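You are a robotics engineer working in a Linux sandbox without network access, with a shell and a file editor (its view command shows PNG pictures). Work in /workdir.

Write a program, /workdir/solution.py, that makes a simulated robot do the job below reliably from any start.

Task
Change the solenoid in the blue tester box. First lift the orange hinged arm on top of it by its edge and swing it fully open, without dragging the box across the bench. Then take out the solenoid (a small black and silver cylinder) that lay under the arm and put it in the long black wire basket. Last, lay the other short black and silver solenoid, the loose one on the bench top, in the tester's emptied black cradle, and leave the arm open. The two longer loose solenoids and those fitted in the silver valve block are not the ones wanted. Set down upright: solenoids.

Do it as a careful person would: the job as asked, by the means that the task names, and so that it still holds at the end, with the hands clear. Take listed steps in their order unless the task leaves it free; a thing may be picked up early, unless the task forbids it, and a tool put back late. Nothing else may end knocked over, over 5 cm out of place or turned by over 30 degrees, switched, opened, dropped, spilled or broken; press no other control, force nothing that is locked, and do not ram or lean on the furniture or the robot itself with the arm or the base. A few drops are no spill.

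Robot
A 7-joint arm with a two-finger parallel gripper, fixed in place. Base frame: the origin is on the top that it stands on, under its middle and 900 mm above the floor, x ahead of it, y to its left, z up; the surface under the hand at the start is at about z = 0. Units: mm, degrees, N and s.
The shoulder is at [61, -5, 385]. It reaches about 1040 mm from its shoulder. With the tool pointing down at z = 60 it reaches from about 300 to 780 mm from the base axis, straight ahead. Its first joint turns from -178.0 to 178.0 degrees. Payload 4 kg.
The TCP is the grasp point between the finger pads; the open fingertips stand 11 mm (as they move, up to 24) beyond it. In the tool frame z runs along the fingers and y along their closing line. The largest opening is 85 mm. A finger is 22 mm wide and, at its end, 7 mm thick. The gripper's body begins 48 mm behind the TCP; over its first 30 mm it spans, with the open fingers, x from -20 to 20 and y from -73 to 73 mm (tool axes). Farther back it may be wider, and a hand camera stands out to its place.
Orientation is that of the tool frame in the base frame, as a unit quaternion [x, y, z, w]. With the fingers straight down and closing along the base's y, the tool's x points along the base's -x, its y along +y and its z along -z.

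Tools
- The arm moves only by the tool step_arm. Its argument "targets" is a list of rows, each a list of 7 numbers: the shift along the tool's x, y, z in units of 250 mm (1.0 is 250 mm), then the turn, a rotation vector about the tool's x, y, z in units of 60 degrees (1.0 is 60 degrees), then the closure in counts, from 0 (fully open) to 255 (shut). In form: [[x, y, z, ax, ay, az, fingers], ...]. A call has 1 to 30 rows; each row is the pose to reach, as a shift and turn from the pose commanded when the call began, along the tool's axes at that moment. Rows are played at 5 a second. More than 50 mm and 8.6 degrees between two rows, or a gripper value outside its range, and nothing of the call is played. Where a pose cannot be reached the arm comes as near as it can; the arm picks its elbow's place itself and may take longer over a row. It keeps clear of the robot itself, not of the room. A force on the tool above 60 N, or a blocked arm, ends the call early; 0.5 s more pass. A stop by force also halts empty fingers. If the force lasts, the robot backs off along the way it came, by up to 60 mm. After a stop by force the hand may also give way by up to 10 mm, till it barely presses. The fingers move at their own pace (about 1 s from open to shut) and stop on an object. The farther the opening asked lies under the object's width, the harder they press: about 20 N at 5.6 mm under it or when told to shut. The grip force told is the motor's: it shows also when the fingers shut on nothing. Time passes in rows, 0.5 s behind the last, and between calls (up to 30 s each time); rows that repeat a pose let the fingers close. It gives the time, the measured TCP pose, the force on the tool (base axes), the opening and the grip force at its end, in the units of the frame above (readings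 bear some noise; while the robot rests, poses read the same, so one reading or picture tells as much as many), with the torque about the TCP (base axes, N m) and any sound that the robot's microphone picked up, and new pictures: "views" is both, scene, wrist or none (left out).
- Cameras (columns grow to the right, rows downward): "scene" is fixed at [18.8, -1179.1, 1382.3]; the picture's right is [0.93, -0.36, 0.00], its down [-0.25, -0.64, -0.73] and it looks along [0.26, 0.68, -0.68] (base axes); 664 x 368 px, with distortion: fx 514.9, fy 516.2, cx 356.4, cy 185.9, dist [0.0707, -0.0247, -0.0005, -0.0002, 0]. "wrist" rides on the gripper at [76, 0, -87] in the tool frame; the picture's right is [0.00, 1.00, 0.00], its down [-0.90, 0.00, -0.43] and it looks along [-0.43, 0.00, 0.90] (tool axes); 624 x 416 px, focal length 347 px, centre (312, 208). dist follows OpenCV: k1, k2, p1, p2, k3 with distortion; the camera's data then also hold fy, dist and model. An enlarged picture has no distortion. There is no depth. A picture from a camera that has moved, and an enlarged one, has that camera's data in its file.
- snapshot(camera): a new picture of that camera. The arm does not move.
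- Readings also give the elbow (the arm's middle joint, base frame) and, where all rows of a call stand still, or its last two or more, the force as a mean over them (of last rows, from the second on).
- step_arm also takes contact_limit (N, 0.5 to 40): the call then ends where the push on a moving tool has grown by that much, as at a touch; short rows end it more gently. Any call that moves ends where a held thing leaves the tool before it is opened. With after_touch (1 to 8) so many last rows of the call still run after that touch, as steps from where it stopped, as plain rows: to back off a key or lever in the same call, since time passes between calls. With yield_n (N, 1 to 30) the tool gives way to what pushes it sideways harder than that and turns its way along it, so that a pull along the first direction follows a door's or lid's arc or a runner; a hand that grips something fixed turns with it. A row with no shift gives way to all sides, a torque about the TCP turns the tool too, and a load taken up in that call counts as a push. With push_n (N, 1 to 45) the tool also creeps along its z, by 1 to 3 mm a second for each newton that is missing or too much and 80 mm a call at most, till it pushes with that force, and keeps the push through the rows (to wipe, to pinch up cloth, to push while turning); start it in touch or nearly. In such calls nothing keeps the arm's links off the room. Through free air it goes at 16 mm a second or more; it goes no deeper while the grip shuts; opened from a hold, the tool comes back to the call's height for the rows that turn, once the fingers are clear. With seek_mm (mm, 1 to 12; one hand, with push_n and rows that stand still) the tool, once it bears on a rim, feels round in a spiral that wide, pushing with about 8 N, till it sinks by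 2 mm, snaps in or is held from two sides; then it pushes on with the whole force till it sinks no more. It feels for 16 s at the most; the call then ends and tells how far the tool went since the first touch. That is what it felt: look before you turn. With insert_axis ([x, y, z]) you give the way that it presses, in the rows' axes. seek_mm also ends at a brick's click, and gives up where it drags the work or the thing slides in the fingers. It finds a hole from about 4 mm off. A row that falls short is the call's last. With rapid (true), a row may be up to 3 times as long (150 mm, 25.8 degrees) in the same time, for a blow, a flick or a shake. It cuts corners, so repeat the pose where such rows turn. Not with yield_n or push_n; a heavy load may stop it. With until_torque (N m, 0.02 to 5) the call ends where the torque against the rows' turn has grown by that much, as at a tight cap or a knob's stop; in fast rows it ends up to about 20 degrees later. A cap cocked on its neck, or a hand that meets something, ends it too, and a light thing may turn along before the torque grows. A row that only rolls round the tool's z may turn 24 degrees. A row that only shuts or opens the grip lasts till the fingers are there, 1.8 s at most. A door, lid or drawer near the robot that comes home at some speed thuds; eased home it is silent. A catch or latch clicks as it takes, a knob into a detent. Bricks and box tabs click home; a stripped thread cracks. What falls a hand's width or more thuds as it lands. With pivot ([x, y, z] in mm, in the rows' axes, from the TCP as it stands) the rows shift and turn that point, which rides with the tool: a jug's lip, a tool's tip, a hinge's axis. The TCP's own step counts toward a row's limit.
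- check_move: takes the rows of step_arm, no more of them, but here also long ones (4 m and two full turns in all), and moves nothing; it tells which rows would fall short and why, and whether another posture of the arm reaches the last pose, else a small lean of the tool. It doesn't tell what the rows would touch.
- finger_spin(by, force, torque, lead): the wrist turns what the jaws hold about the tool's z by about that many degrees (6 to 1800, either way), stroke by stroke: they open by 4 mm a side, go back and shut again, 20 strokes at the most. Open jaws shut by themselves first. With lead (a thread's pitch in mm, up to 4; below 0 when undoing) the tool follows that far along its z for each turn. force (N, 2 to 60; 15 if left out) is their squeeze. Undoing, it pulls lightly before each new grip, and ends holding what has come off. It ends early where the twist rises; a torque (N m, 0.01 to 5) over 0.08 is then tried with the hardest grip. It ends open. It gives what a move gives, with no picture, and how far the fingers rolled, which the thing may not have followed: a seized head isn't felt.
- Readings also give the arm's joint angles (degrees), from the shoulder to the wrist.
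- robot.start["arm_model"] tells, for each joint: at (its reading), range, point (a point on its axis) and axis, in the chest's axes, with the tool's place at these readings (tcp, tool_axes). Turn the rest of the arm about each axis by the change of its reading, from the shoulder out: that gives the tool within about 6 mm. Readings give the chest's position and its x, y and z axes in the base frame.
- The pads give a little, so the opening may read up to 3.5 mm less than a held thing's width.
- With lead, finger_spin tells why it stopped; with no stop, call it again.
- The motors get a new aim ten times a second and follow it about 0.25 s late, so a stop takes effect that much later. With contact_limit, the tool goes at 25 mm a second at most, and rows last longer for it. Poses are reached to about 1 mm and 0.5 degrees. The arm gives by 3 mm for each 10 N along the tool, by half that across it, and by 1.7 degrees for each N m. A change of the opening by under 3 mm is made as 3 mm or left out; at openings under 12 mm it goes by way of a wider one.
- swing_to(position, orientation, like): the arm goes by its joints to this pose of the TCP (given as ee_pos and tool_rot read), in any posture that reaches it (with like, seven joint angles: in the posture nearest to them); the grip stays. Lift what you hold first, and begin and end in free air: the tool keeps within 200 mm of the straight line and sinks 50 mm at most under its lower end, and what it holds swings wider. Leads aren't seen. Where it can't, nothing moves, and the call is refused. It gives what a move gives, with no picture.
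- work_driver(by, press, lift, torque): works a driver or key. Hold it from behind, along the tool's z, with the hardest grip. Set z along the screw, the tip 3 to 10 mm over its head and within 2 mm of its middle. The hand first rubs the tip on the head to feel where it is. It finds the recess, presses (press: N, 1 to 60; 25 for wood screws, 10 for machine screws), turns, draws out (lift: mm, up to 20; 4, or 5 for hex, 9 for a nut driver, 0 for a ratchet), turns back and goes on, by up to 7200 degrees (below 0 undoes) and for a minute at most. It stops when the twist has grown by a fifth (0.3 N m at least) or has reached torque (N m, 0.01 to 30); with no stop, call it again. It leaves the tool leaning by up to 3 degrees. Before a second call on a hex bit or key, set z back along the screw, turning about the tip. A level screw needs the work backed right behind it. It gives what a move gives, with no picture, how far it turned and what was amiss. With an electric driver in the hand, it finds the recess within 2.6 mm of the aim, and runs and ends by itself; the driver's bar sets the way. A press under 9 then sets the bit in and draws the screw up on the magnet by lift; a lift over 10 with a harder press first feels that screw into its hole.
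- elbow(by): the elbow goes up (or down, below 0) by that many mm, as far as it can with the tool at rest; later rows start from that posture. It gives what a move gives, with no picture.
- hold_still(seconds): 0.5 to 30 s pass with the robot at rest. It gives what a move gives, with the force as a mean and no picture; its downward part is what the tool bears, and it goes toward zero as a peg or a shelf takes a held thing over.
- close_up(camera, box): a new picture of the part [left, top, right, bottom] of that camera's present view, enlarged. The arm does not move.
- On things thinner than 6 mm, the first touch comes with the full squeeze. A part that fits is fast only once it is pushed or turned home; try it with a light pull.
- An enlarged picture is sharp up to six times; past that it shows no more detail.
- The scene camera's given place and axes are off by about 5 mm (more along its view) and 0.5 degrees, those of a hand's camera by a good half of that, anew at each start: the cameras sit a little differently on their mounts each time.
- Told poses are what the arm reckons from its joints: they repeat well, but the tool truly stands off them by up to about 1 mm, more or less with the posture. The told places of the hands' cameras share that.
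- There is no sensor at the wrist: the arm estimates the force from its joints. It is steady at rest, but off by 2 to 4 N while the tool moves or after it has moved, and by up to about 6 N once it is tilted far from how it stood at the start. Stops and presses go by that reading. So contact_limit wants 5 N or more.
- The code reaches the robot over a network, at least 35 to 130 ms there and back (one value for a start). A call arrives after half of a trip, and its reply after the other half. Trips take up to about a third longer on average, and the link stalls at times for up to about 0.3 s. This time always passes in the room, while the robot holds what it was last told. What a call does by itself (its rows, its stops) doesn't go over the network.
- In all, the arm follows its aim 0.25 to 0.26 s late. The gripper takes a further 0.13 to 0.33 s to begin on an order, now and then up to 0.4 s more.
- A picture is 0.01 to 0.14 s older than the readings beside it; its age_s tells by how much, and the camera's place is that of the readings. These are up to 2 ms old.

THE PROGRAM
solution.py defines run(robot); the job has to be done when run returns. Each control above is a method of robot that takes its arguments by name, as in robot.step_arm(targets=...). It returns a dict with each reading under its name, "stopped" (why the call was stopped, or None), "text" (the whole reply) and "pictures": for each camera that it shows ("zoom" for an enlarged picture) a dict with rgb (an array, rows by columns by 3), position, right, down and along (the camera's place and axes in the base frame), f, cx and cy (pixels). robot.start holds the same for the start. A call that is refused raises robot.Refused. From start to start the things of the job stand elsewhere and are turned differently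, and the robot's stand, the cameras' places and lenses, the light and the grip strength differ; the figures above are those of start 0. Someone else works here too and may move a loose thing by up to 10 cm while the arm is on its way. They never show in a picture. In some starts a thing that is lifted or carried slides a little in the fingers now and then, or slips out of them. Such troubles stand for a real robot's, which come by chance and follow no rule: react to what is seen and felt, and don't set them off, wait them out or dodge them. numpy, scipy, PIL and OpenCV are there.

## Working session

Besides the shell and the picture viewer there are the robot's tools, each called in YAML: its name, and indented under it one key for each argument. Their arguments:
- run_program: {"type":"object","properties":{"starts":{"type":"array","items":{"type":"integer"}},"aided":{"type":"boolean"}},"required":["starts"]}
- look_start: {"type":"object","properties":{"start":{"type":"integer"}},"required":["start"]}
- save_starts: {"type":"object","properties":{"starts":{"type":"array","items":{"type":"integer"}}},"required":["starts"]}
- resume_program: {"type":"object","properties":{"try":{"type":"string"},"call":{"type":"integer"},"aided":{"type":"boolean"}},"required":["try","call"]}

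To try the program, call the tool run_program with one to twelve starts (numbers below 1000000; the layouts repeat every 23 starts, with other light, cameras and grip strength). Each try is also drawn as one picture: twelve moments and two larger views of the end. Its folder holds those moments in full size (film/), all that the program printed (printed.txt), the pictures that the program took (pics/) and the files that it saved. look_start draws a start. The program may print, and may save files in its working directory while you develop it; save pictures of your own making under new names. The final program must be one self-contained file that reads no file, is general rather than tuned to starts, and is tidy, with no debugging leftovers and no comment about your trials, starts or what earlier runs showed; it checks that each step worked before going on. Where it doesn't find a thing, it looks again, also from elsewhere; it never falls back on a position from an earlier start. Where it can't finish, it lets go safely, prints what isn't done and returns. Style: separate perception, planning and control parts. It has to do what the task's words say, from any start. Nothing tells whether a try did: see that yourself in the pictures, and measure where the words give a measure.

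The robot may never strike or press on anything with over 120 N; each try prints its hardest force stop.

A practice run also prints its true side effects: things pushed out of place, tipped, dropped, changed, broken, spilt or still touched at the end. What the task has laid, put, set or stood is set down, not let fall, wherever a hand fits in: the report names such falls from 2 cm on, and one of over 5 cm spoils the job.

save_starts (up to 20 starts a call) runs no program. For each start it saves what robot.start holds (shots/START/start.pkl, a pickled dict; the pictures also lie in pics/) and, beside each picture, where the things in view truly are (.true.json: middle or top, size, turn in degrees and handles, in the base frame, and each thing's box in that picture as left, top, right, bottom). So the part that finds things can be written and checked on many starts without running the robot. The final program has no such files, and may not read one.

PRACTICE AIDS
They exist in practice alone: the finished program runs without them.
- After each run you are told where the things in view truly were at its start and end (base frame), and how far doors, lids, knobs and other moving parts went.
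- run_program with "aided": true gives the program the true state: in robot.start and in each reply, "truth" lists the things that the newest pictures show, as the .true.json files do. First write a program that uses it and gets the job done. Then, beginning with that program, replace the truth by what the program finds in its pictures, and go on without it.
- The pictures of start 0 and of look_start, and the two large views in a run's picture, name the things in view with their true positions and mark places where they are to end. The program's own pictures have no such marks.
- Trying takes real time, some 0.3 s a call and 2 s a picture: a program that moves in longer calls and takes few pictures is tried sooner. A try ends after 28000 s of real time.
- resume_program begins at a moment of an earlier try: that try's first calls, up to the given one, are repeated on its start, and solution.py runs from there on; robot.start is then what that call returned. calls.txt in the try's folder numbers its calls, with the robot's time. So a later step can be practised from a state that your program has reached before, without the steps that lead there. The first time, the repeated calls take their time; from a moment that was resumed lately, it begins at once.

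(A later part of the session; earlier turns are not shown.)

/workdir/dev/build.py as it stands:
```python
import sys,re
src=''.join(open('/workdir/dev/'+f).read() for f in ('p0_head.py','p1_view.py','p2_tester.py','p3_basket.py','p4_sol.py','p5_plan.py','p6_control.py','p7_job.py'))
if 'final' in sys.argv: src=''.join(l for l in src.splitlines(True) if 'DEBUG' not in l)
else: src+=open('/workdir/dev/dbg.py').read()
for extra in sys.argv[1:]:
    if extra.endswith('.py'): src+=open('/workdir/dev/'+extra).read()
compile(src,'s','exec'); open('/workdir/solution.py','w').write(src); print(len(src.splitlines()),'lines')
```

```bash
cat /tmp/bash_jobs.1000/4da49ab9abe9/stdout | tail -20; cat /tmp/bash_jobs.1000/4da49ab9abe9/stderr | tail -20; cat /tmp/bash_jobs.1000/4da49ab9abe9/rc; ps aux --sort=-%mem | head -8; free -m; cd /workdir/dev; wc -l p*.py dbg.py build.py
```

```text
USER       PID %CPU %MEM    VSZ   RSS TTY      STAT START   TIME COMMAND
root         1  0.3  0.3  65684 13444 ?        S<Ll Dec24   0:24 /process_api --firecracker-init --addr 0.0.0.0:2024 --max-ws-buffer-size 32768 --block-local-connections --log-vsock-port 5002 --control-vsock-port 5001 --listen-vsock-port 2024 --tcp-readiness-only --auth-required
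agent     3895  0.0  0.1   7112  4232 ?        R    01:33   0:00 ps aux --sort=-%mem
agent      442  0.0  0.0   6092  3564 ?        Ss   Dec24   0:00 bash /dev/fd/3
               total        used        free      shared  buff/cache   available
Mem:            3987        1530        2411          13         285        2456
Swap:              0           0           0
  199 p0_head.py
  117 p1_view.py
  152 p2_tester.py
   95 p3_basket.py
  224 p4_sol.py
  381 p5_plan.py
  158 p6_control.py
  337 p7_job.py
   28 dbg.py
    7 build.py
 1698 totalcat: /tmp/bash_jobs.1000/4da49ab9abe9/rc: No such file or directory
```

```bash
cd /workdir/dev; cat p0_head.py p1_view.py
```

```text
"""Change the solenoid in the blue tester box.

The file has five parts: geometry and part shapes, perception, planning, control, and the job.
Units are mm, degrees and N, in the robot's base frame unless a name says otherwise.
"""
import contextlib
import functools
import itertools
from dataclasses import dataclass, replace

import cv2
import numpy as np
from scipy.optimize import least_squares
from scipy.spatial.transform import Rotation

# ======================================================================================
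# Geometry and part shapes
# ======================================================================================

X, Y, UP = np.eye(3)


def unit(vector):
    vector = np.asarray(vector, float)
    return vector / max(np.linalg.norm(vector), 1e-9)


def heading(degrees):
    return np.array([np.cos(np.radians(degrees)), np.sin(np.radians(degrees)), 0.0])


def azimuth(vector):
    return np.degrees(np.arctan2(vector[1], vector[0]))


def wrap(degrees, period=360.0):
    return (degrees + period / 2) % period - period / 2


def turn(axis, degrees):
    return Rotation.from_rotvec(unit(axis) * degrees, degrees=True).as_matrix()


def pointing_down(yaw):
    """Tool orientation with the fingers straight down and the tool's x along this heading."""
    return np.column_stack([heading(yaw), heading(yaw - 90), -UP])


def angle_between(first, second):
    return np.degrees(Rotation.from_matrix(first.T @ second).magnitude())


def lattice(*axes):
    return np.stack(np.meshgrid(*axes, indexing="ij"), -1).reshape(-1, len(axes)).astype(float)


def corners(box):
    """Of a box given as [low corner, high corner]."""
    return lattice(*np.transpose(box))


def mirrored(*boxes):
    """The boxes and their mirror images in y."""
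    return np.vstack([boxes, np.sort(np.multiply(boxes, [1, -1, 1]), axis=1)])


@dataclass(frozen=True)
class Pose:
    """A frame: its origin p and its axes as the columns of R."""
    p: np.ndarray
    R: np.ndarray

    @staticmethod
    def flat(x, y, yaw, z=0.0):
        return Pose(np.array([x, y, z], float), turn(UP, yaw))

    @property
    def yaw(self):
        return azimuth(self.R[:, 0])

    def to_world(self, points):
        return np.asarray(points, float) @ self.R.T + self.p

    def to_local(self, points):
        return (np.asarray(points, float) - self.p) @ self.R

    def __mul__(self, other):
        return Pose(self.to_world(other.p), self.R @ other.R)

    def inverse(self):
        return Pose(-self.p @ self.R, self.R.T)

    def moved(self, shift):
        return Pose(self.p + shift, self.R)

    def at_height(self, z):
        return Pose(np.array([self.p[0], self.p[1], z]), self.R)

    def turned(self, axis, degrees):
        """Turned about one of its own axes."""
        return Pose(self.p, self.R @ turn(axis, degrees))


WORLD = Pose.flat(0, 0, 0)


class Tester:
    """Origin on the bench under the cradle's middle, x along the hinge, y towards the hinge."""
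    HALF_LENGTH, HALF_DEPTH, TOP = 110.0, 80.0, 75.0
    BASE_HALF_LENGTH, BASE_HALF_DEPTH, CRADLE_FLOOR = 55.0, 35.0, 79.0
    RAIL_HALF_LENGTH, RAIL_HALF_GAP, RAIL_WIDTH, RAIL_TOP = 50.0, 15.0, 6.0, 87.0
    HINGE = np.array([0.0, 65.0, 113.0])
    ARM_HALF_WIDTH, ARM_LENGTH, ARM_HALF_THICKNESS, ARM_OPEN = 45.0, 81.0, 3.0, 106.0

    @classmethod
    def arm_points(cls, points, angle):
        """Points of the arm (across, out from the hinge, above its mid-plane) at an opening angle."""
        return (np.asarray(points, float) * [1, -1, 1]) @ turn([-1, 0, 0], angle).T + cls.HINGE


class Basket:
    """Origin on the bench under its middle, x along it. Sizes are to the middle of its frame wires."""
    HALF_LENGTH, HALF_WIDTH, RIM, FLOOR_RING, WIRE = 180.5, 48.5, 139.0, 3.0, 2.5
    FLOOR = 5.0


@dataclass(frozen=True)
class Solenoid:
    """Origin on the axis under the connector block, x towards the nozzle's tip, z towards the block.

    It is upright when it lies with the block on top."""
    name: str
    back: float
    tip: float
    necks: tuple  # (from, to, radius) of the nozzle's narrow stretches
    RADIUS, FRONT, DISC_RADIUS, NOZZLE_RADIUS, BLOCK_LENGTH = 12.0, 6.6, 10.4, 5.2, 10.0
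    BLOCK = np.array([(-5.0, -7.3, 9.2), (5.0, 7.3, 16.6)])
    GOLD_BARS = mirrored([(-4.8, 2.6, 16.6), (3.0, 5.6, 19.0)])
    COPPER_TABS = mirrored([(-5.9, 7.8, 7.9), (-4.1, 9.0, 13.9)])

    @property
    def length(self):
        return self.tip - self.back

    @property
    def middle(self):
        return np.array([(self.tip + self.back) / 2, 0.0, 0.0])

    def depth_below_origin(self, axes):
        """How far its lowest point lies under its origin, for each orientation."""
        up = axes[..., 2, :]
        rims = [radius * np.sqrt(np.maximum(1 - up[..., 0] ** 2, 0)) - x * up[..., 0]
                for x, radius in ((self.back, self.RADIUS), (self.FRONT - 1, self.RADIUS), (self.tip, self.NOZZLE_RADIUS))]
        connector = np.vstack([corners(box) for box in (self.BLOCK, *self.GOLD_BARS)])
        return np.maximum.reduce(rims + [(-up @ connector.T).max(-1)])


OLD = Solenoid("old solenoid", -28.6, 22.7, ((12.0, 18.0, 3.2),))
NEW = Solenoid("new solenoid", -30.3, 24.2, ((9.5, 12.7, 3.6), (18.5, 21.7, 3.6)))


def roll_of(pose):
    """How far a lying solenoid is rolled about its axis from upright."""
    return np.degrees(np.arctan2(pose.R[2, 1], pose.R[2, 2]))


def tilt_of(pose):
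    return np.degrees(np.arccos(np.clip(pose.R[2, 2], -1, 1)))


class Hand:
    """The gripper and its camera in the tool frame."""
    WIDEST = 85.0

    @staticmethod
    def fingertip(opening):
        """How far beyond the TCP the fingers end; they swing on links, so this grows as they shut."""
        return np.sqrt(57.15 ** 2 - (opening / 2 - 5.5) ** 2) - 32.6

    @staticmethod
    def counts(opening):
        return int(np.clip(round((85.3 - opening) / 0.335), 0, 255))

    @classmethod
    def fingers(cls, opening):
        """Boxes round the moving parts: (n, [low corner, high corner], 3)."""
        gap, tip = opening / 2, cls.fingertip(opening)
        return mirrored([(-11, gap, tip - 38), (11, gap + 7, tip)], [(-11, gap, tip - 45), (11, gap + 13, tip - 6)],
                        [(-14, gap, -35), (14, gap + 27, tip - 33)], [(-20, 0, -82), (20, 63 + 0.12 * opening, -35)])

    @classmethod
    def boxes(cls, opening):
        palm, plug = [(-15, -42, -102), (15, 42, -50)], [(-54, -14, -121), (-31, 14, -84)]
        camera = [[(66, -13, -115), (98, 13, -84)], [(38, -5, -127), (72, 5, -111)], [(55, -5, -127), (72, 5, -104)]]
        wrist = [[(34, -46, -163), (78, 46, -139)], [(-46, -46, -260), (46, 46, -190)]]
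        barrel = [[(-x, -y, -190), (x, y, -102)] for x, y in ((38, 13), (34, 24), (26, 33), (15, 38))]
        return np.vstack([cls.fingers(opening), [palm, plug, *camera, *wrist, *barrel]])


# ======================================================================================
# Perception
# ======================================================================================

class View:
    """A picture with its camera. `error` corrects the told camera pose (shift, rotation vector)."""

    def __init__(self, picture, error=np.zeros(6), hand=None):
        self.picture, self.hand = picture, hand
        self.rgb = picture["rgb"]
        told = np.column_stack([picture["right"], picture["down"], picture["along"]])
        self.camera = (Pose(np.array(picture["position"], float), told)
                       * Pose(error[:3], Rotation.from_rotvec(error[3:], degrees=True).as_matrix()))
        self.focal = np.array([picture["f"], picture.get("fy", picture["f"])])
        self.centre = np.array([picture["cx"], picture["cy"]]) - 0.5
        self.distortion = np.array(picture.get("dist", np.zeros(5)), float)
        self.size = np.array(self.rgb.shape[1::-1])

    def project(self, points):
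        local = self.camera.to_local(points)
        xy = np.clip(local[..., :2] / np.maximum(local[..., 2:], 1.0), -1.3, 1.3)
        if self.distortion.any():
            k1, k2, p1, p2, k3 = self.distortion
            x, y = xy[..., 0], xy[..., 1]
            r2 = x * x + y * y
            gain = 1 + r2 * (k1 + r2 * (k2 + r2 * k3))
            xy = np.stack([x * gain + 2 * p1 * x * y + p2 * (r2 + 2 * x * x),
                           y * gain + p1 * (r2 + 2 * y * y) + 2 * p2 * x * y], -1)
        return xy * self.focal + self.centre

    def on_level(self, pixel, z):
        """Where the ray through a pixel meets the level plane at height z."""
        xy = ((np.asarray(pixel, float) - self.centre) / self.focal).reshape(1, 1, 2)
        ray = self.camera.R @ np.append(cv2.undistortPoints(xy, np.eye(3), self.distortion).ravel(), 1.0)
        return self.camera.p + ray * (z - self.camera.p[2]) / min(ray[2], -1e-3)

    def pixels_per_mm(self, point):
        return self.focal[0] / max(self.camera.to_local(point)[2], 1.0)

    def free_mask(self):
        """1 where the picture shows the room, 0 where the robot's own hand may be in the way."""
        mask = np.ones(self.rgb.shape[:2], np.uint8)
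        for corners in self.hand or ():
            if self.camera.to_local(corners)[:, 2].min() > 10:
                cv2.fillConvexPoly(mask, cv2.convexHull(self.project(corners).astype(np.int32)), 0)
        return mask.astype(np.float32)

    def brightness(self):
        """Log brightness, so that differences are contrasts; NaN where the hand is in the way."""
        return np.where(self.free_mask() > 0, np.log(self.rgb.astype(np.float32).mean(2) + 12), np.float32("nan"))


def sample(image, pixels, outside=0.0):
    """Interpolated image values at pixel positions of any shape."""
    flat = np.asarray(pixels, np.float32).reshape(-1, 2)
    count = len(flat)
    padded = np.zeros((-(-count // 1024) * 1024, 2), np.float32)
    padded[:count] = flat
    values = cv2.remap(image, padded.reshape(-1, 1024, 2), None, cv2.INTER_LINEAR,
                       borderMode=cv2.BORDER_CONSTANT, borderValue=(outside,) * 4)
    return values.reshape((-1,) + image.shape[2:])[:count].reshape(np.shape(pixels)[:-1] + image.shape[2:])


def blur(image, sigma):
    return cv2.GaussianBlur(image, (0, 0), max(sigma, 0.3))


def ramp(value, low, high):
    return np.clip((value - low) / (high - low), 0, 1).astype(np.float32)


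def place_flat(points, poses):
    """Model points (n, 3) carried to each of the level poses (m, [x, y, yaw]): (m, n, 3)."""
    cos, sin = np.cos(np.radians(poses[:, 2:3])), np.sin(np.radians(poses[:, 2:3]))
    x, y, z = points.T
    return np.stack([poses[:, :1] + cos * x - sin * y, poses[:, 1:2] + sin * x + cos * y,
                     np.broadcast_to(z, (len(poses), len(z)))], -1)


def climb(score, start, steps, rounds):
    """Pattern search for the highest score; `score` takes a batch of parameter rows."""
    best, steps = np.array(start, float), np.array(steps, float)
    moves = lattice(*[(0, -1, 1) if step else (0,) for step in steps])
    for _ in range(rounds):
        for _ in range(8):
            scores = score(best + moves * steps)
            choice = int(np.argmax(scores))
            if choice == 0:
                break
            best = best + moves[choice] * steps
        steps = steps / 2
    return best, float(scores.max())


def evolve(score, start, spread, rounds, count=60):
    """Cross-entropy search for the highest score, for many coupled parameters; `score` takes a batch of rows."""
    random = np.random.default_rng(0)
    best = mean = np.array(start, float)
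    covariance = np.diag(np.square(spread))
    for _ in range(rounds):
        rows = np.vstack([best, random.multivariate_normal(mean, covariance, count)])
        scores = score(rows)
        elite = rows[np.argsort(-scores)[:count // 6]]
        covariance = 0.45 * covariance + 0.4 * (elite - mean).T @ (elite - mean) / len(elite)
        best, mean = elite[0], elite.mean(0)
    return best, float(scores.max())


def distinct_peaks(rows, scores, spacing, count):
    """The best-scoring parameter rows, no two of them within `spacing` in every parameter."""
    peaks, scores = [], np.array(scores, float)
    while len(peaks) < count and np.isfinite(scores).any():
        peaks.append(rows[np.argmax(scores)])
        scores[(np.abs(rows - peaks[-1]) < spacing).all(1)] = -np.inf
    return peaks
```

```bash
cd /workdir/dev; cat p4_sol.py; cat t23.py; cat ds.py; cat t24.py
```

```text
# ---- the solenoids --------------------------------------------------------------------

@functools.lru_cache(maxsize=None)
def round_edges(kind):
    """Edge points of the round parts as seen from +z: rows of [point, direction, weight]."""
    def flanks(start, end, radius, count):
        return [(x, side * radius, 0, 1, 0, 0, 1.5) for x in np.linspace(start, end, 2 * count + 1)[1::2] for side in (-1, 1)]

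    def arc(x, radius, count, far_side=False):
        angles = np.radians(np.linspace(-62, 62, count) + 180 * far_side)
        return [(x, radius * np.sin(a), radius * np.cos(a), 0, np.cos(a), -np.sin(a), 1.0) for a in angles]

    rows = flanks(kind.back + 1, kind.FRONT - 2, kind.RADIUS, 10)
    for x, radius in ((kind.back + 0.3, kind.RADIUS - 0.2), (kind.FRONT, kind.DISC_RADIUS)):
        rows += arc(x, radius, 9) + arc(x, radius, 7, far_side=True)
    land = kind.FRONT + 0.7
    for start, end, radius in kind.necks:
        rows += flanks(land, start, kind.NOZZLE_RADIUS, 2) + flanks(start, end, radius, 2)
        rows += arc(start, kind.NOZZLE_RADIUS - 0.2, 4) + arc(end, kind.NOZZLE_RADIUS - 0.2, 4)
        land = end
    rows += flanks(land, kind.tip, kind.NOZZLE_RADIUS, 2)
    rows += arc(kind.tip, kind.NOZZLE_RADIUS - 0.2, 4) + arc(kind.tip, kind.NOZZLE_RADIUS - 0.2, 4, far_side=True)
    return np.array(rows, np.float32)


@functools.lru_cache(maxsize=None)
def connector_edges():
    """Edge points of the block, bars and tabs: rows of [point, direction, weight, one face's normal, the other's]."""
    rows = []
    for box, weight in zip((Solenoid.BLOCK, *Solenoid.GOLD_BARS, *Solenoid.COPPER_TABS), (0.55, 0.9, 0.9, 0.9, 0.9)):
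        half = (box[1] - box[0]) / 2
        for (along, first, second), one, other in itertools.product(((X, Y, UP), (Y, UP, X), (UP, X, Y)), (-1, 1), (-1, 1)):
            count = max(round(half @ along / 1.9), 1)
            for share in np.linspace(-1, 1, 2 * count + 1)[1::2]:
                point = box.mean(0) + half * (along * share + first * one + second * other)
                rows.append((*point, *along, weight * (half @ along) / count, *first * one, *second * other))
    return np.array(rows, np.float32)


def hidden_by_solenoid(kind, points, to_eye, connector):
    """Which of its own points (in its own frame) the solenoid hides from the eye."""
    (x, y, z), (dx, dy, dz) = np.moveaxis(points, -1, 0), np.moveaxis(np.where(np.abs(to_eye) < 1e-4, 1e-4, to_eye), -1, 0)

    def slab(start, rate, low, high):
        one, other = (low - start) / rate, (high - start) / rate
        return np.minimum(one, other), np.maximum(one, other)

    def tube(radius):
        rate = dy * dy + dz * dz
        nearest = -(y * dy + z * dz) / rate
        half = np.sqrt(np.maximum(nearest * nearest - (y * y + z * z - radius * radius) / rate, 0))
        return nearest - half, nearest + half

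    def crossed(*spans):
        return functools.reduce(np.minimum, [end for _, end in spans]) - functools.reduce(
            np.maximum, [start for start, _ in spans], 0) > 1.0

    hidden = (crossed(tube(kind.RADIUS - 0.4), slab(x, dx, kind.back + 0.4, kind.FRONT - 0.3))
              | crossed(tube(kind.NOZZLE_RADIUS - 1), slab(x, dx, kind.tip - 3, kind.tip - 0.2)))
    if connector:
        low, high = (kind.BLOCK + [[0.2], [-0.2]]).tolist()
        hidden |= crossed(*map(slab, (x, y, z), (dx, dy, dz), low, high))
    return hidden


class SolenoidMatcher:
    """Scores poses of a solenoid in one view: by the direction of the picture's edges wherever the solenoid
    should show one, and by its black can, bright nozzle and coppery contacts."""

    DIRECTIONS = 12

    def __init__(self, view, near):
        self.view, self.scale = view, view.pixels_per_mm(near)
        sigma = max(TUNE['sg'] * self.scale, 0.7)
        colour = blur(np.log(view.rgb.astype(np.float32) + TUNE['off']), sigma)

        def slopes(image):
            gx, gy = (cv2.Sobel(image, cv2.CV_32F, *order) * sigma / 8 for order in ((1, 0), (0, 1)))
            xx, yy, xy = (gx * gx).mean(2), (gy * gy).mean(2), (gx * gy).mean(2)
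            return np.sqrt(xx + yy), np.arctan2(-2 * xy, yy - xx)

        slope, twice_angle = slopes(colour)
        crisp = np.maximum(slope - slopes(blur(colour, TUNE['wide'] * sigma))[0], 0)
        strength = view.free_mask() * crisp ** 2 / (crisp ** 2 + TUNE['k'] * cv2.dilate(crisp, np.ones((5, 5))) ** 2 + TUNE['eps'] ** 2) * (1 + TUNE['k'])
        self.edges = [strength * np.maximum(np.cos(twice_angle - np.float32(2 * np.pi * k / self.DIRECTIONS)), 0) ** TUNE['pw']
                      for k in range(self.DIRECTIONS)]
        self.light, self.warmth = blur(view.brightness(), 0.8 * self.scale), colour[..., 0] - colour[..., 2]
        self.maps = functools.lru_cache(maxsize=None)(self.blurred_maps)

    def blurred_maps(self, softness):
        """How much an edge of each direction stands out from the clutter round it (stacked), and the copper's tint."""
        around = lambda image, mm: cv2.blur(image, (int(mm * self.scale) | 1,) * 2)
        spread = [np.minimum(blur(edges, softness * self.scale) * (0.6 + TUNE['gain'] * softness), 1) for edges in self.edges]
        copper = ramp(self.warmth - around(self.warmth, 30).clip(0), 0.1, 0.35)
        return np.vstack([each - TUNE['sub'] * around(each, TUNE['ar']) for each in spread]), blur(copper, softness * self.scale)

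    def pixels(self, points, origins, axes):
        return self.view.project(origins[:, None] + points @ axes.transpose(0, 2, 1))

    def shades(self, kind, origins, axes):
        """0 to 1: how black the can is times how bright the nozzle is."""
        can = sample(self.light, self.pixels(lattice(np.linspace(kind.back + 5, -9, 3), (-7, 7), (-5, 5)), origins, axes), np.nan)
        nozzle = sample(self.light, self.pixels(lattice(np.linspace(13, kind.tip - 2, 3), [0], [0]), origins, axes), np.nan)
        return np.nan_to_num(ramp(can, 5.3, 4.5), nan=0.4).mean(1) * np.nan_to_num(ramp(nozzle, 3.9, 5.0), nan=0.4).mean(1)

    def score(self, kind, origins, axes, softness, connector=True):
        """Without the connector, the score is the same at any roll."""
        eye = ((self.view.camera.p - origins)[:, None] @ axes).astype(np.float32)
        towards = eye[:, 0] / np.linalg.norm(eye, axis=2)
        up = towards * np.float32([0, 1, 1]) / np.linalg.norm(towards[:, 1:], axis=1, keepdims=True)
        facing = np.stack([np.broadcast_to(X, up.shape), np.cross(up, X), up], 1).astype(np.float32)
        edges = round_edges(kind)
        parts = [(edges[:, :3] @ facing, edges[:, 3:6] @ facing, np.tile(edges[:, 6], (len(eye), 1)))]
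        if connector:
            edges = connector_edges()
            faces = (towards @ edges[:, 7:10].T > 0.03).astype(int) + (towards @ edges[:, 10:].T > 0.03)
            parts.append((*(np.tile(edges[:, k:k + 3], (len(eye), 1, 1)) for k in (0, 3)),
                          edges[:, 6] * np.float32([0, 1, 0.4])[faces]))
        points, along, weights = (np.concatenate(each, 1) for each in zip(*parts))
        to_eye = (eye - points) / np.linalg.norm(eye, axis=2, keepdims=True)
        weights = weights * ~hidden_by_solenoid(kind, points, to_eye, connector) * np.sqrt(1.2 - (along * towards[:, None]).sum(2) ** 2)

        edge_maps, copper = self.maps(softness)
        pixels = self.pixels(points, origins, axes)
        u, v = np.moveaxis(self.pixels(points + along, origins, axes) - pixels, -1, 0)
        pixels = np.clip(pixels, 0, self.view.size - 1)
        pixels[..., 1] += np.round(np.arctan2(v, u) / np.pi * self.DIRECTIONS) % self.DIRECTIONS * self.view.size[1]
        agreement = sample(edge_maps, pixels)
        score = (weights * (agreement - TUNE['base'])).sum(1) + TUNE['shade'] * self.shades(kind, origins, axes)
        if connector:
            contacts = np.tile(np.vstack([kind.GOLD_BARS, kind.COPPER_TABS]).mean(1) + UP, (len(eye), 1, 1))
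            in_sight = ~hidden_by_solenoid(kind, contacts, (eye - contacts) / np.linalg.norm(eye, axis=2, keepdims=True), True)
            score += TUNE['cop'] * (in_sight * (sample(copper, self.pixels(contacts, origins, axes)) - TUNE['cop0'])).sum(1)
        return score


TUNE = dict(sg=0.3, off=20, k=0.5, eps=0.006, wide=2.0, pw=3, gain=2.0, ar=12, base=0.05, sub=1.0, shade=15, peaks=10, cop=3, cop0=0.15, rough=1.3)


def solenoid_poses(rows, frame):
    """Origins and axes for rows of [x, y, z, yaw, pitch, roll] given in a frame."""
    return frame.to_world(rows[:, :3]), frame.R @ Rotation.from_euler("ZYX", rows[:, 3:], degrees=True).as_matrix()


def refine_solenoid(matchers, kind, pose, softness, spread=(1, 1, 1, 2, 3, 4), floor=None):
    """The best fit near a pose in all these views, and its score. With a floor, it should rest on or just above that."""
    def score(rows):
        origins, axes = solenoid_poses(rows, pose)
        total = np.mean([matcher.score(kind, origins, axes, softness) for matcher in matchers], 0)
        gap = 0 if floor is None else origins[:, 2] - kind.depth_below_origin(axes) - floor
        return total - np.maximum(-gap, 0.4 * gap)

    row, value = evolve(score, np.zeros(6), np.multiply(spread, softness), 9)
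    origins, axes = solenoid_poses(row[None], pose)
    return Pose(origins[0], axes[0]), value


def fit_body(matcher, kind, pose):
    """Place, heading and pitch of the round parts, at the height of a rough pose: (pose, score)."""
    frame = Pose.flat(*pose.p[:2], pose.yaw, pose.p[2])
    score = lambda rows: matcher.score(kind, *solenoid_poses(rows, frame), 0.9, connector=False) - 0.04 * np.abs(rows[:, 4])
    row, value = evolve(score, np.zeros(6), (2, 2, 0, 6, 12, 0), 7, 72)
    origins, axes = solenoid_poses(row[None], frame)
    return Pose(origins[0], axes[0]), value


def fit_roll(matchers, kind, pose, floor):
    """The likeliest rolls about the axis of a pose, each refined: (pose, score)."""
    rows = lattice((-1, 0, 1), (-1, 0, 1), [0], [0], [0], range(-180, 180, 6))
    scores = sum(matcher.score(kind, *solenoid_poses(rows, pose), 0.8) for matcher in matchers)
    for origin, axes in zip(*solenoid_poses(np.array(distinct_peaks(rows, scores, (9, 9, 1, 1, 1, 20), 2)), pose)):
        if floor is not None:
            ray = origin - matchers[0].view.camera.p
            origin = origin + ray * (floor + kind.depth_below_origin(axes) - origin[2]) / ray[2]
        yield refine_solenoid(matchers, kind, Pose(origin, axes), 0.8, (1.2, 1.2, 1.5, 3, 6, 6), floor)


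def spot_solenoids(matcher, kind, centre, radius):
    """Rough poses, with no roll, of the likeliest solenoids at the level of `centre` and within `radius` of it."""
    span = np.arange(-radius, radius + 1, 3)
    rows = lattice(centre[0] + span, centre[1] + span, centre[2:], range(0, 360, 12))
    ahead = np.column_stack([np.cos(np.radians(rows[:, 3])), np.sin(np.radians(rows[:, 3])), np.zeros(len(rows))])
    can, nozzle = (sample(matcher.light, matcher.view.project(rows[:, :3] + x * ahead), np.nan) for x in (-17, 17))
    rows = np.pad(rows[(can < 5.4) & (nozzle > 3.9) & (nozzle > can - 0.3)], ((0, 0), (0, 2)))
    if not len(rows):
        return []

    def in_parts(score, rows):
        return np.concatenate([score(*solenoid_poses(part, WORLD)) for part in np.array_split(rows, len(rows) // 500 + 1)])

    rows = rows[np.argsort(-in_parts(functools.partial(matcher.shades, kind), rows))[:TUNE.get('keep', 12000)]]
    scores = in_parts(lambda origins, axes: matcher.score(kind, origins, axes, TUNE.get('rough', 1.5), connector=False), rows)
    return [Pose.flat(*row[[0, 1, 3, 2]]) for row in distinct_peaks(rows, scores, (7, 7, 1, 20, 1, 1), TUNE.get('peaks', 6))]


def search_solenoid(view, kind, centre, radius):
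    """The best fit of a solenoid that rests within `radius` of `centre`, a point at its axis's height: (pose, score)."""
    matcher, floor = SolenoidMatcher(view, centre), centre[2] - kind.RADIUS
    bodies = sorted((fit_body(matcher, kind, pose) for pose in spot_solenoids(matcher, kind, centre, radius)),
                    key=lambda fit: -fit[1])
    fits = [fit for pose, _ in bodies[:TUNE.get('bodies', 3)] for fit in fit_roll([matcher], kind, pose, floor)]
    if not fits:
        return None, 0.0
    return refine_solenoid([matcher], kind, max(fits, key=lambda fit: fit[1])[0], 0.4, floor=floor)


def small_things(view, level):
    """Places at this level where a lone, partly black thing of about a can's size lies, likeliest first."""
    span = np.arange(-960, 961, 3.0)
    places = lattice(span, span, [level])
    light = sample(view.brightness(), view.project(places), np.nan).reshape(len(span), -1)
    light = np.nan_to_num(light, nan=float(np.nanmedian(view.brightness())))
    darkest = cv2.blur(cv2.erode(light, np.ones((4, 4))), (5, 5))
    around = cv2.blur(cv2.erode(light, np.ones((2, 2))), (3, 3))
    shifted = lambda angle, mm: np.roll(around, np.round(mm / 3 * heading(angle)[:2]).astype(int), (0, 1))
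    near = np.array([shifted(angle, 27) for angle in range(0, 360, 30)])
    far = np.array([shifted(angle, 39) for angle in range(0, 360, 15)])
    lone = np.minimum(np.minimum(near[:6], near[6:]).max(0), np.sort(far, 0)[2]) - np.maximum(darkest, 3.3)
    lone = (np.minimum(lone, 0.9) - 0.5 * np.abs(far - np.median(far, 0)).mean(0)).ravel()
    distance = np.hypot(places[:, 0], places[:, 1])
    likely = (lone > 0.15) & (distance > 150) & (distance < 950)
    return distinct_peaks(places[likely], lone[likely], (45, 45, 1), 8)


from ds import *
def f(i):
    e=D[i]; p=Pose(*Lb[i][:2]); c=place_of(e).resting(p.p+[5,-4,0]); t0=time.time(); m=SolenoidMatcher(vw(e),c)
    ps=spot_solenoids(m,KIND[e['kind']],c,35); q=m.view.on_level(m.view.project(p.p),c[2])
    ok=[k for k,s in enumerate(ps) if np.linalg.norm(s.p-q)<7 and abs(wrap(s.yaw-p.yaw))<22]
    return ok[0] if ok else 99,time.time()-t0
T0=dict(TUNE)
for tune in eval(sys.argv[1]):
    TUNE.clear(); TUNE.update(T0); TUNE.update(tune); r=np.array(pmap(f,IDX)); print(tune,[(i,int(k)) for i,k in zip(IDX,r[:,0]) if k>0],r[:,1].mean().round(2),flush=True)
from lg import *
cv2.setNumThreads(1)
D,C=pickle.load(open('data.pkl','rb')); Lb=pickle.load(open('labels.pkl','rb')); KIND=dict(old=OLD,new=NEW)
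class K0: shoulder=np.array([61,-5,385.])
def place_of(e):
    W=Workplace(K0); W.tester=Pose(*e['tester']); b=e['T'].get('mesh basket')
    if b: W.basket=Pose.flat(*(b.get('top') or b['centre'])[:2],b['yaw'])
    return W
def vw(e): return View(e['pic'],e['err'],e['hand'])
IDX=[i for i in range(len(D)) if D[i]['tag']!='hand' and i not in (75,)]
def pmap(f,xs):
    from multiprocessing import Pool
    with Pool(2) as p: return p.map(f,xs)
def crop(v,pose,kind,txt='',half=40,size=260):
    c=pose.to_world([-3,0,0]); u0=v.project(c); k=size/2/(half*v.pixels_per_mm(c))
    im=cv2.warpAffine(draw(v,pose,kind),np.array([[k,0,size/2-u0[0]*k],[0,k,size/2-u0[1]*k]]),(size,size),flags=cv2.INTER_AREA)
    cv2.putText(im,txt,(2,14),0,.5,(0,255,255),1); return im
from ds import *
def f(i):
    e=D[i]; p=Pose(*Lb[i][3:5]); c=place_of(e).resting(p.p+[5,-4,0]); t0=time.time(); k=KIND[e['kind']]
    q,s=search_solenoid(vw(e),k,c,35); dt=time.time()-t0
    return q.p,q.R,s,np.linalg.norm((q.p-p.p)[:2]),(q.p-p.p)[2],np.degrees(np.arccos(min(1,q.R[:,0]@p.R[:,0]))),wrap(roll_of(q)-roll_of(p)),dt
if __name__=='__main__':
  for tune in eval(sys.argv[1]):
    TUNE.update(tune); R=pmap(f,IDX); A=np.array([r[2:] for r in R]); bad=[k for k in range(len(R)) if A[k,1]>4 or A[k,3]>10 or abs(A[k,4])>12]
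    print(tune,'score',np.percentile(A[:,0],[0,5,25,50,100]),'err50/90',np.percentile(np.abs(A[:,1:5]),[50,90],axis=0).T.tolist().__repr__()[:0],np.percentile(np.abs(A[:,1:5]),[50,90],axis=0).T.ravel(),'t',A[:,5].mean().round(1),'bad',[IDX[k] for k in bad],flush=True)
  if bad: mont([crop(vw(D[IDX[k]]),Pose(*R[k][:2]),KIND[D[IDX[k]]['kind']],f'{IDX[k]} s{A[k,0]:.0f} {A[k,1]:.0f} z{A[k,2]:.0f} a{A[k,3]:.0f} r{A[k,4]:.0f}') for k in bad[:24]],6,1)
```

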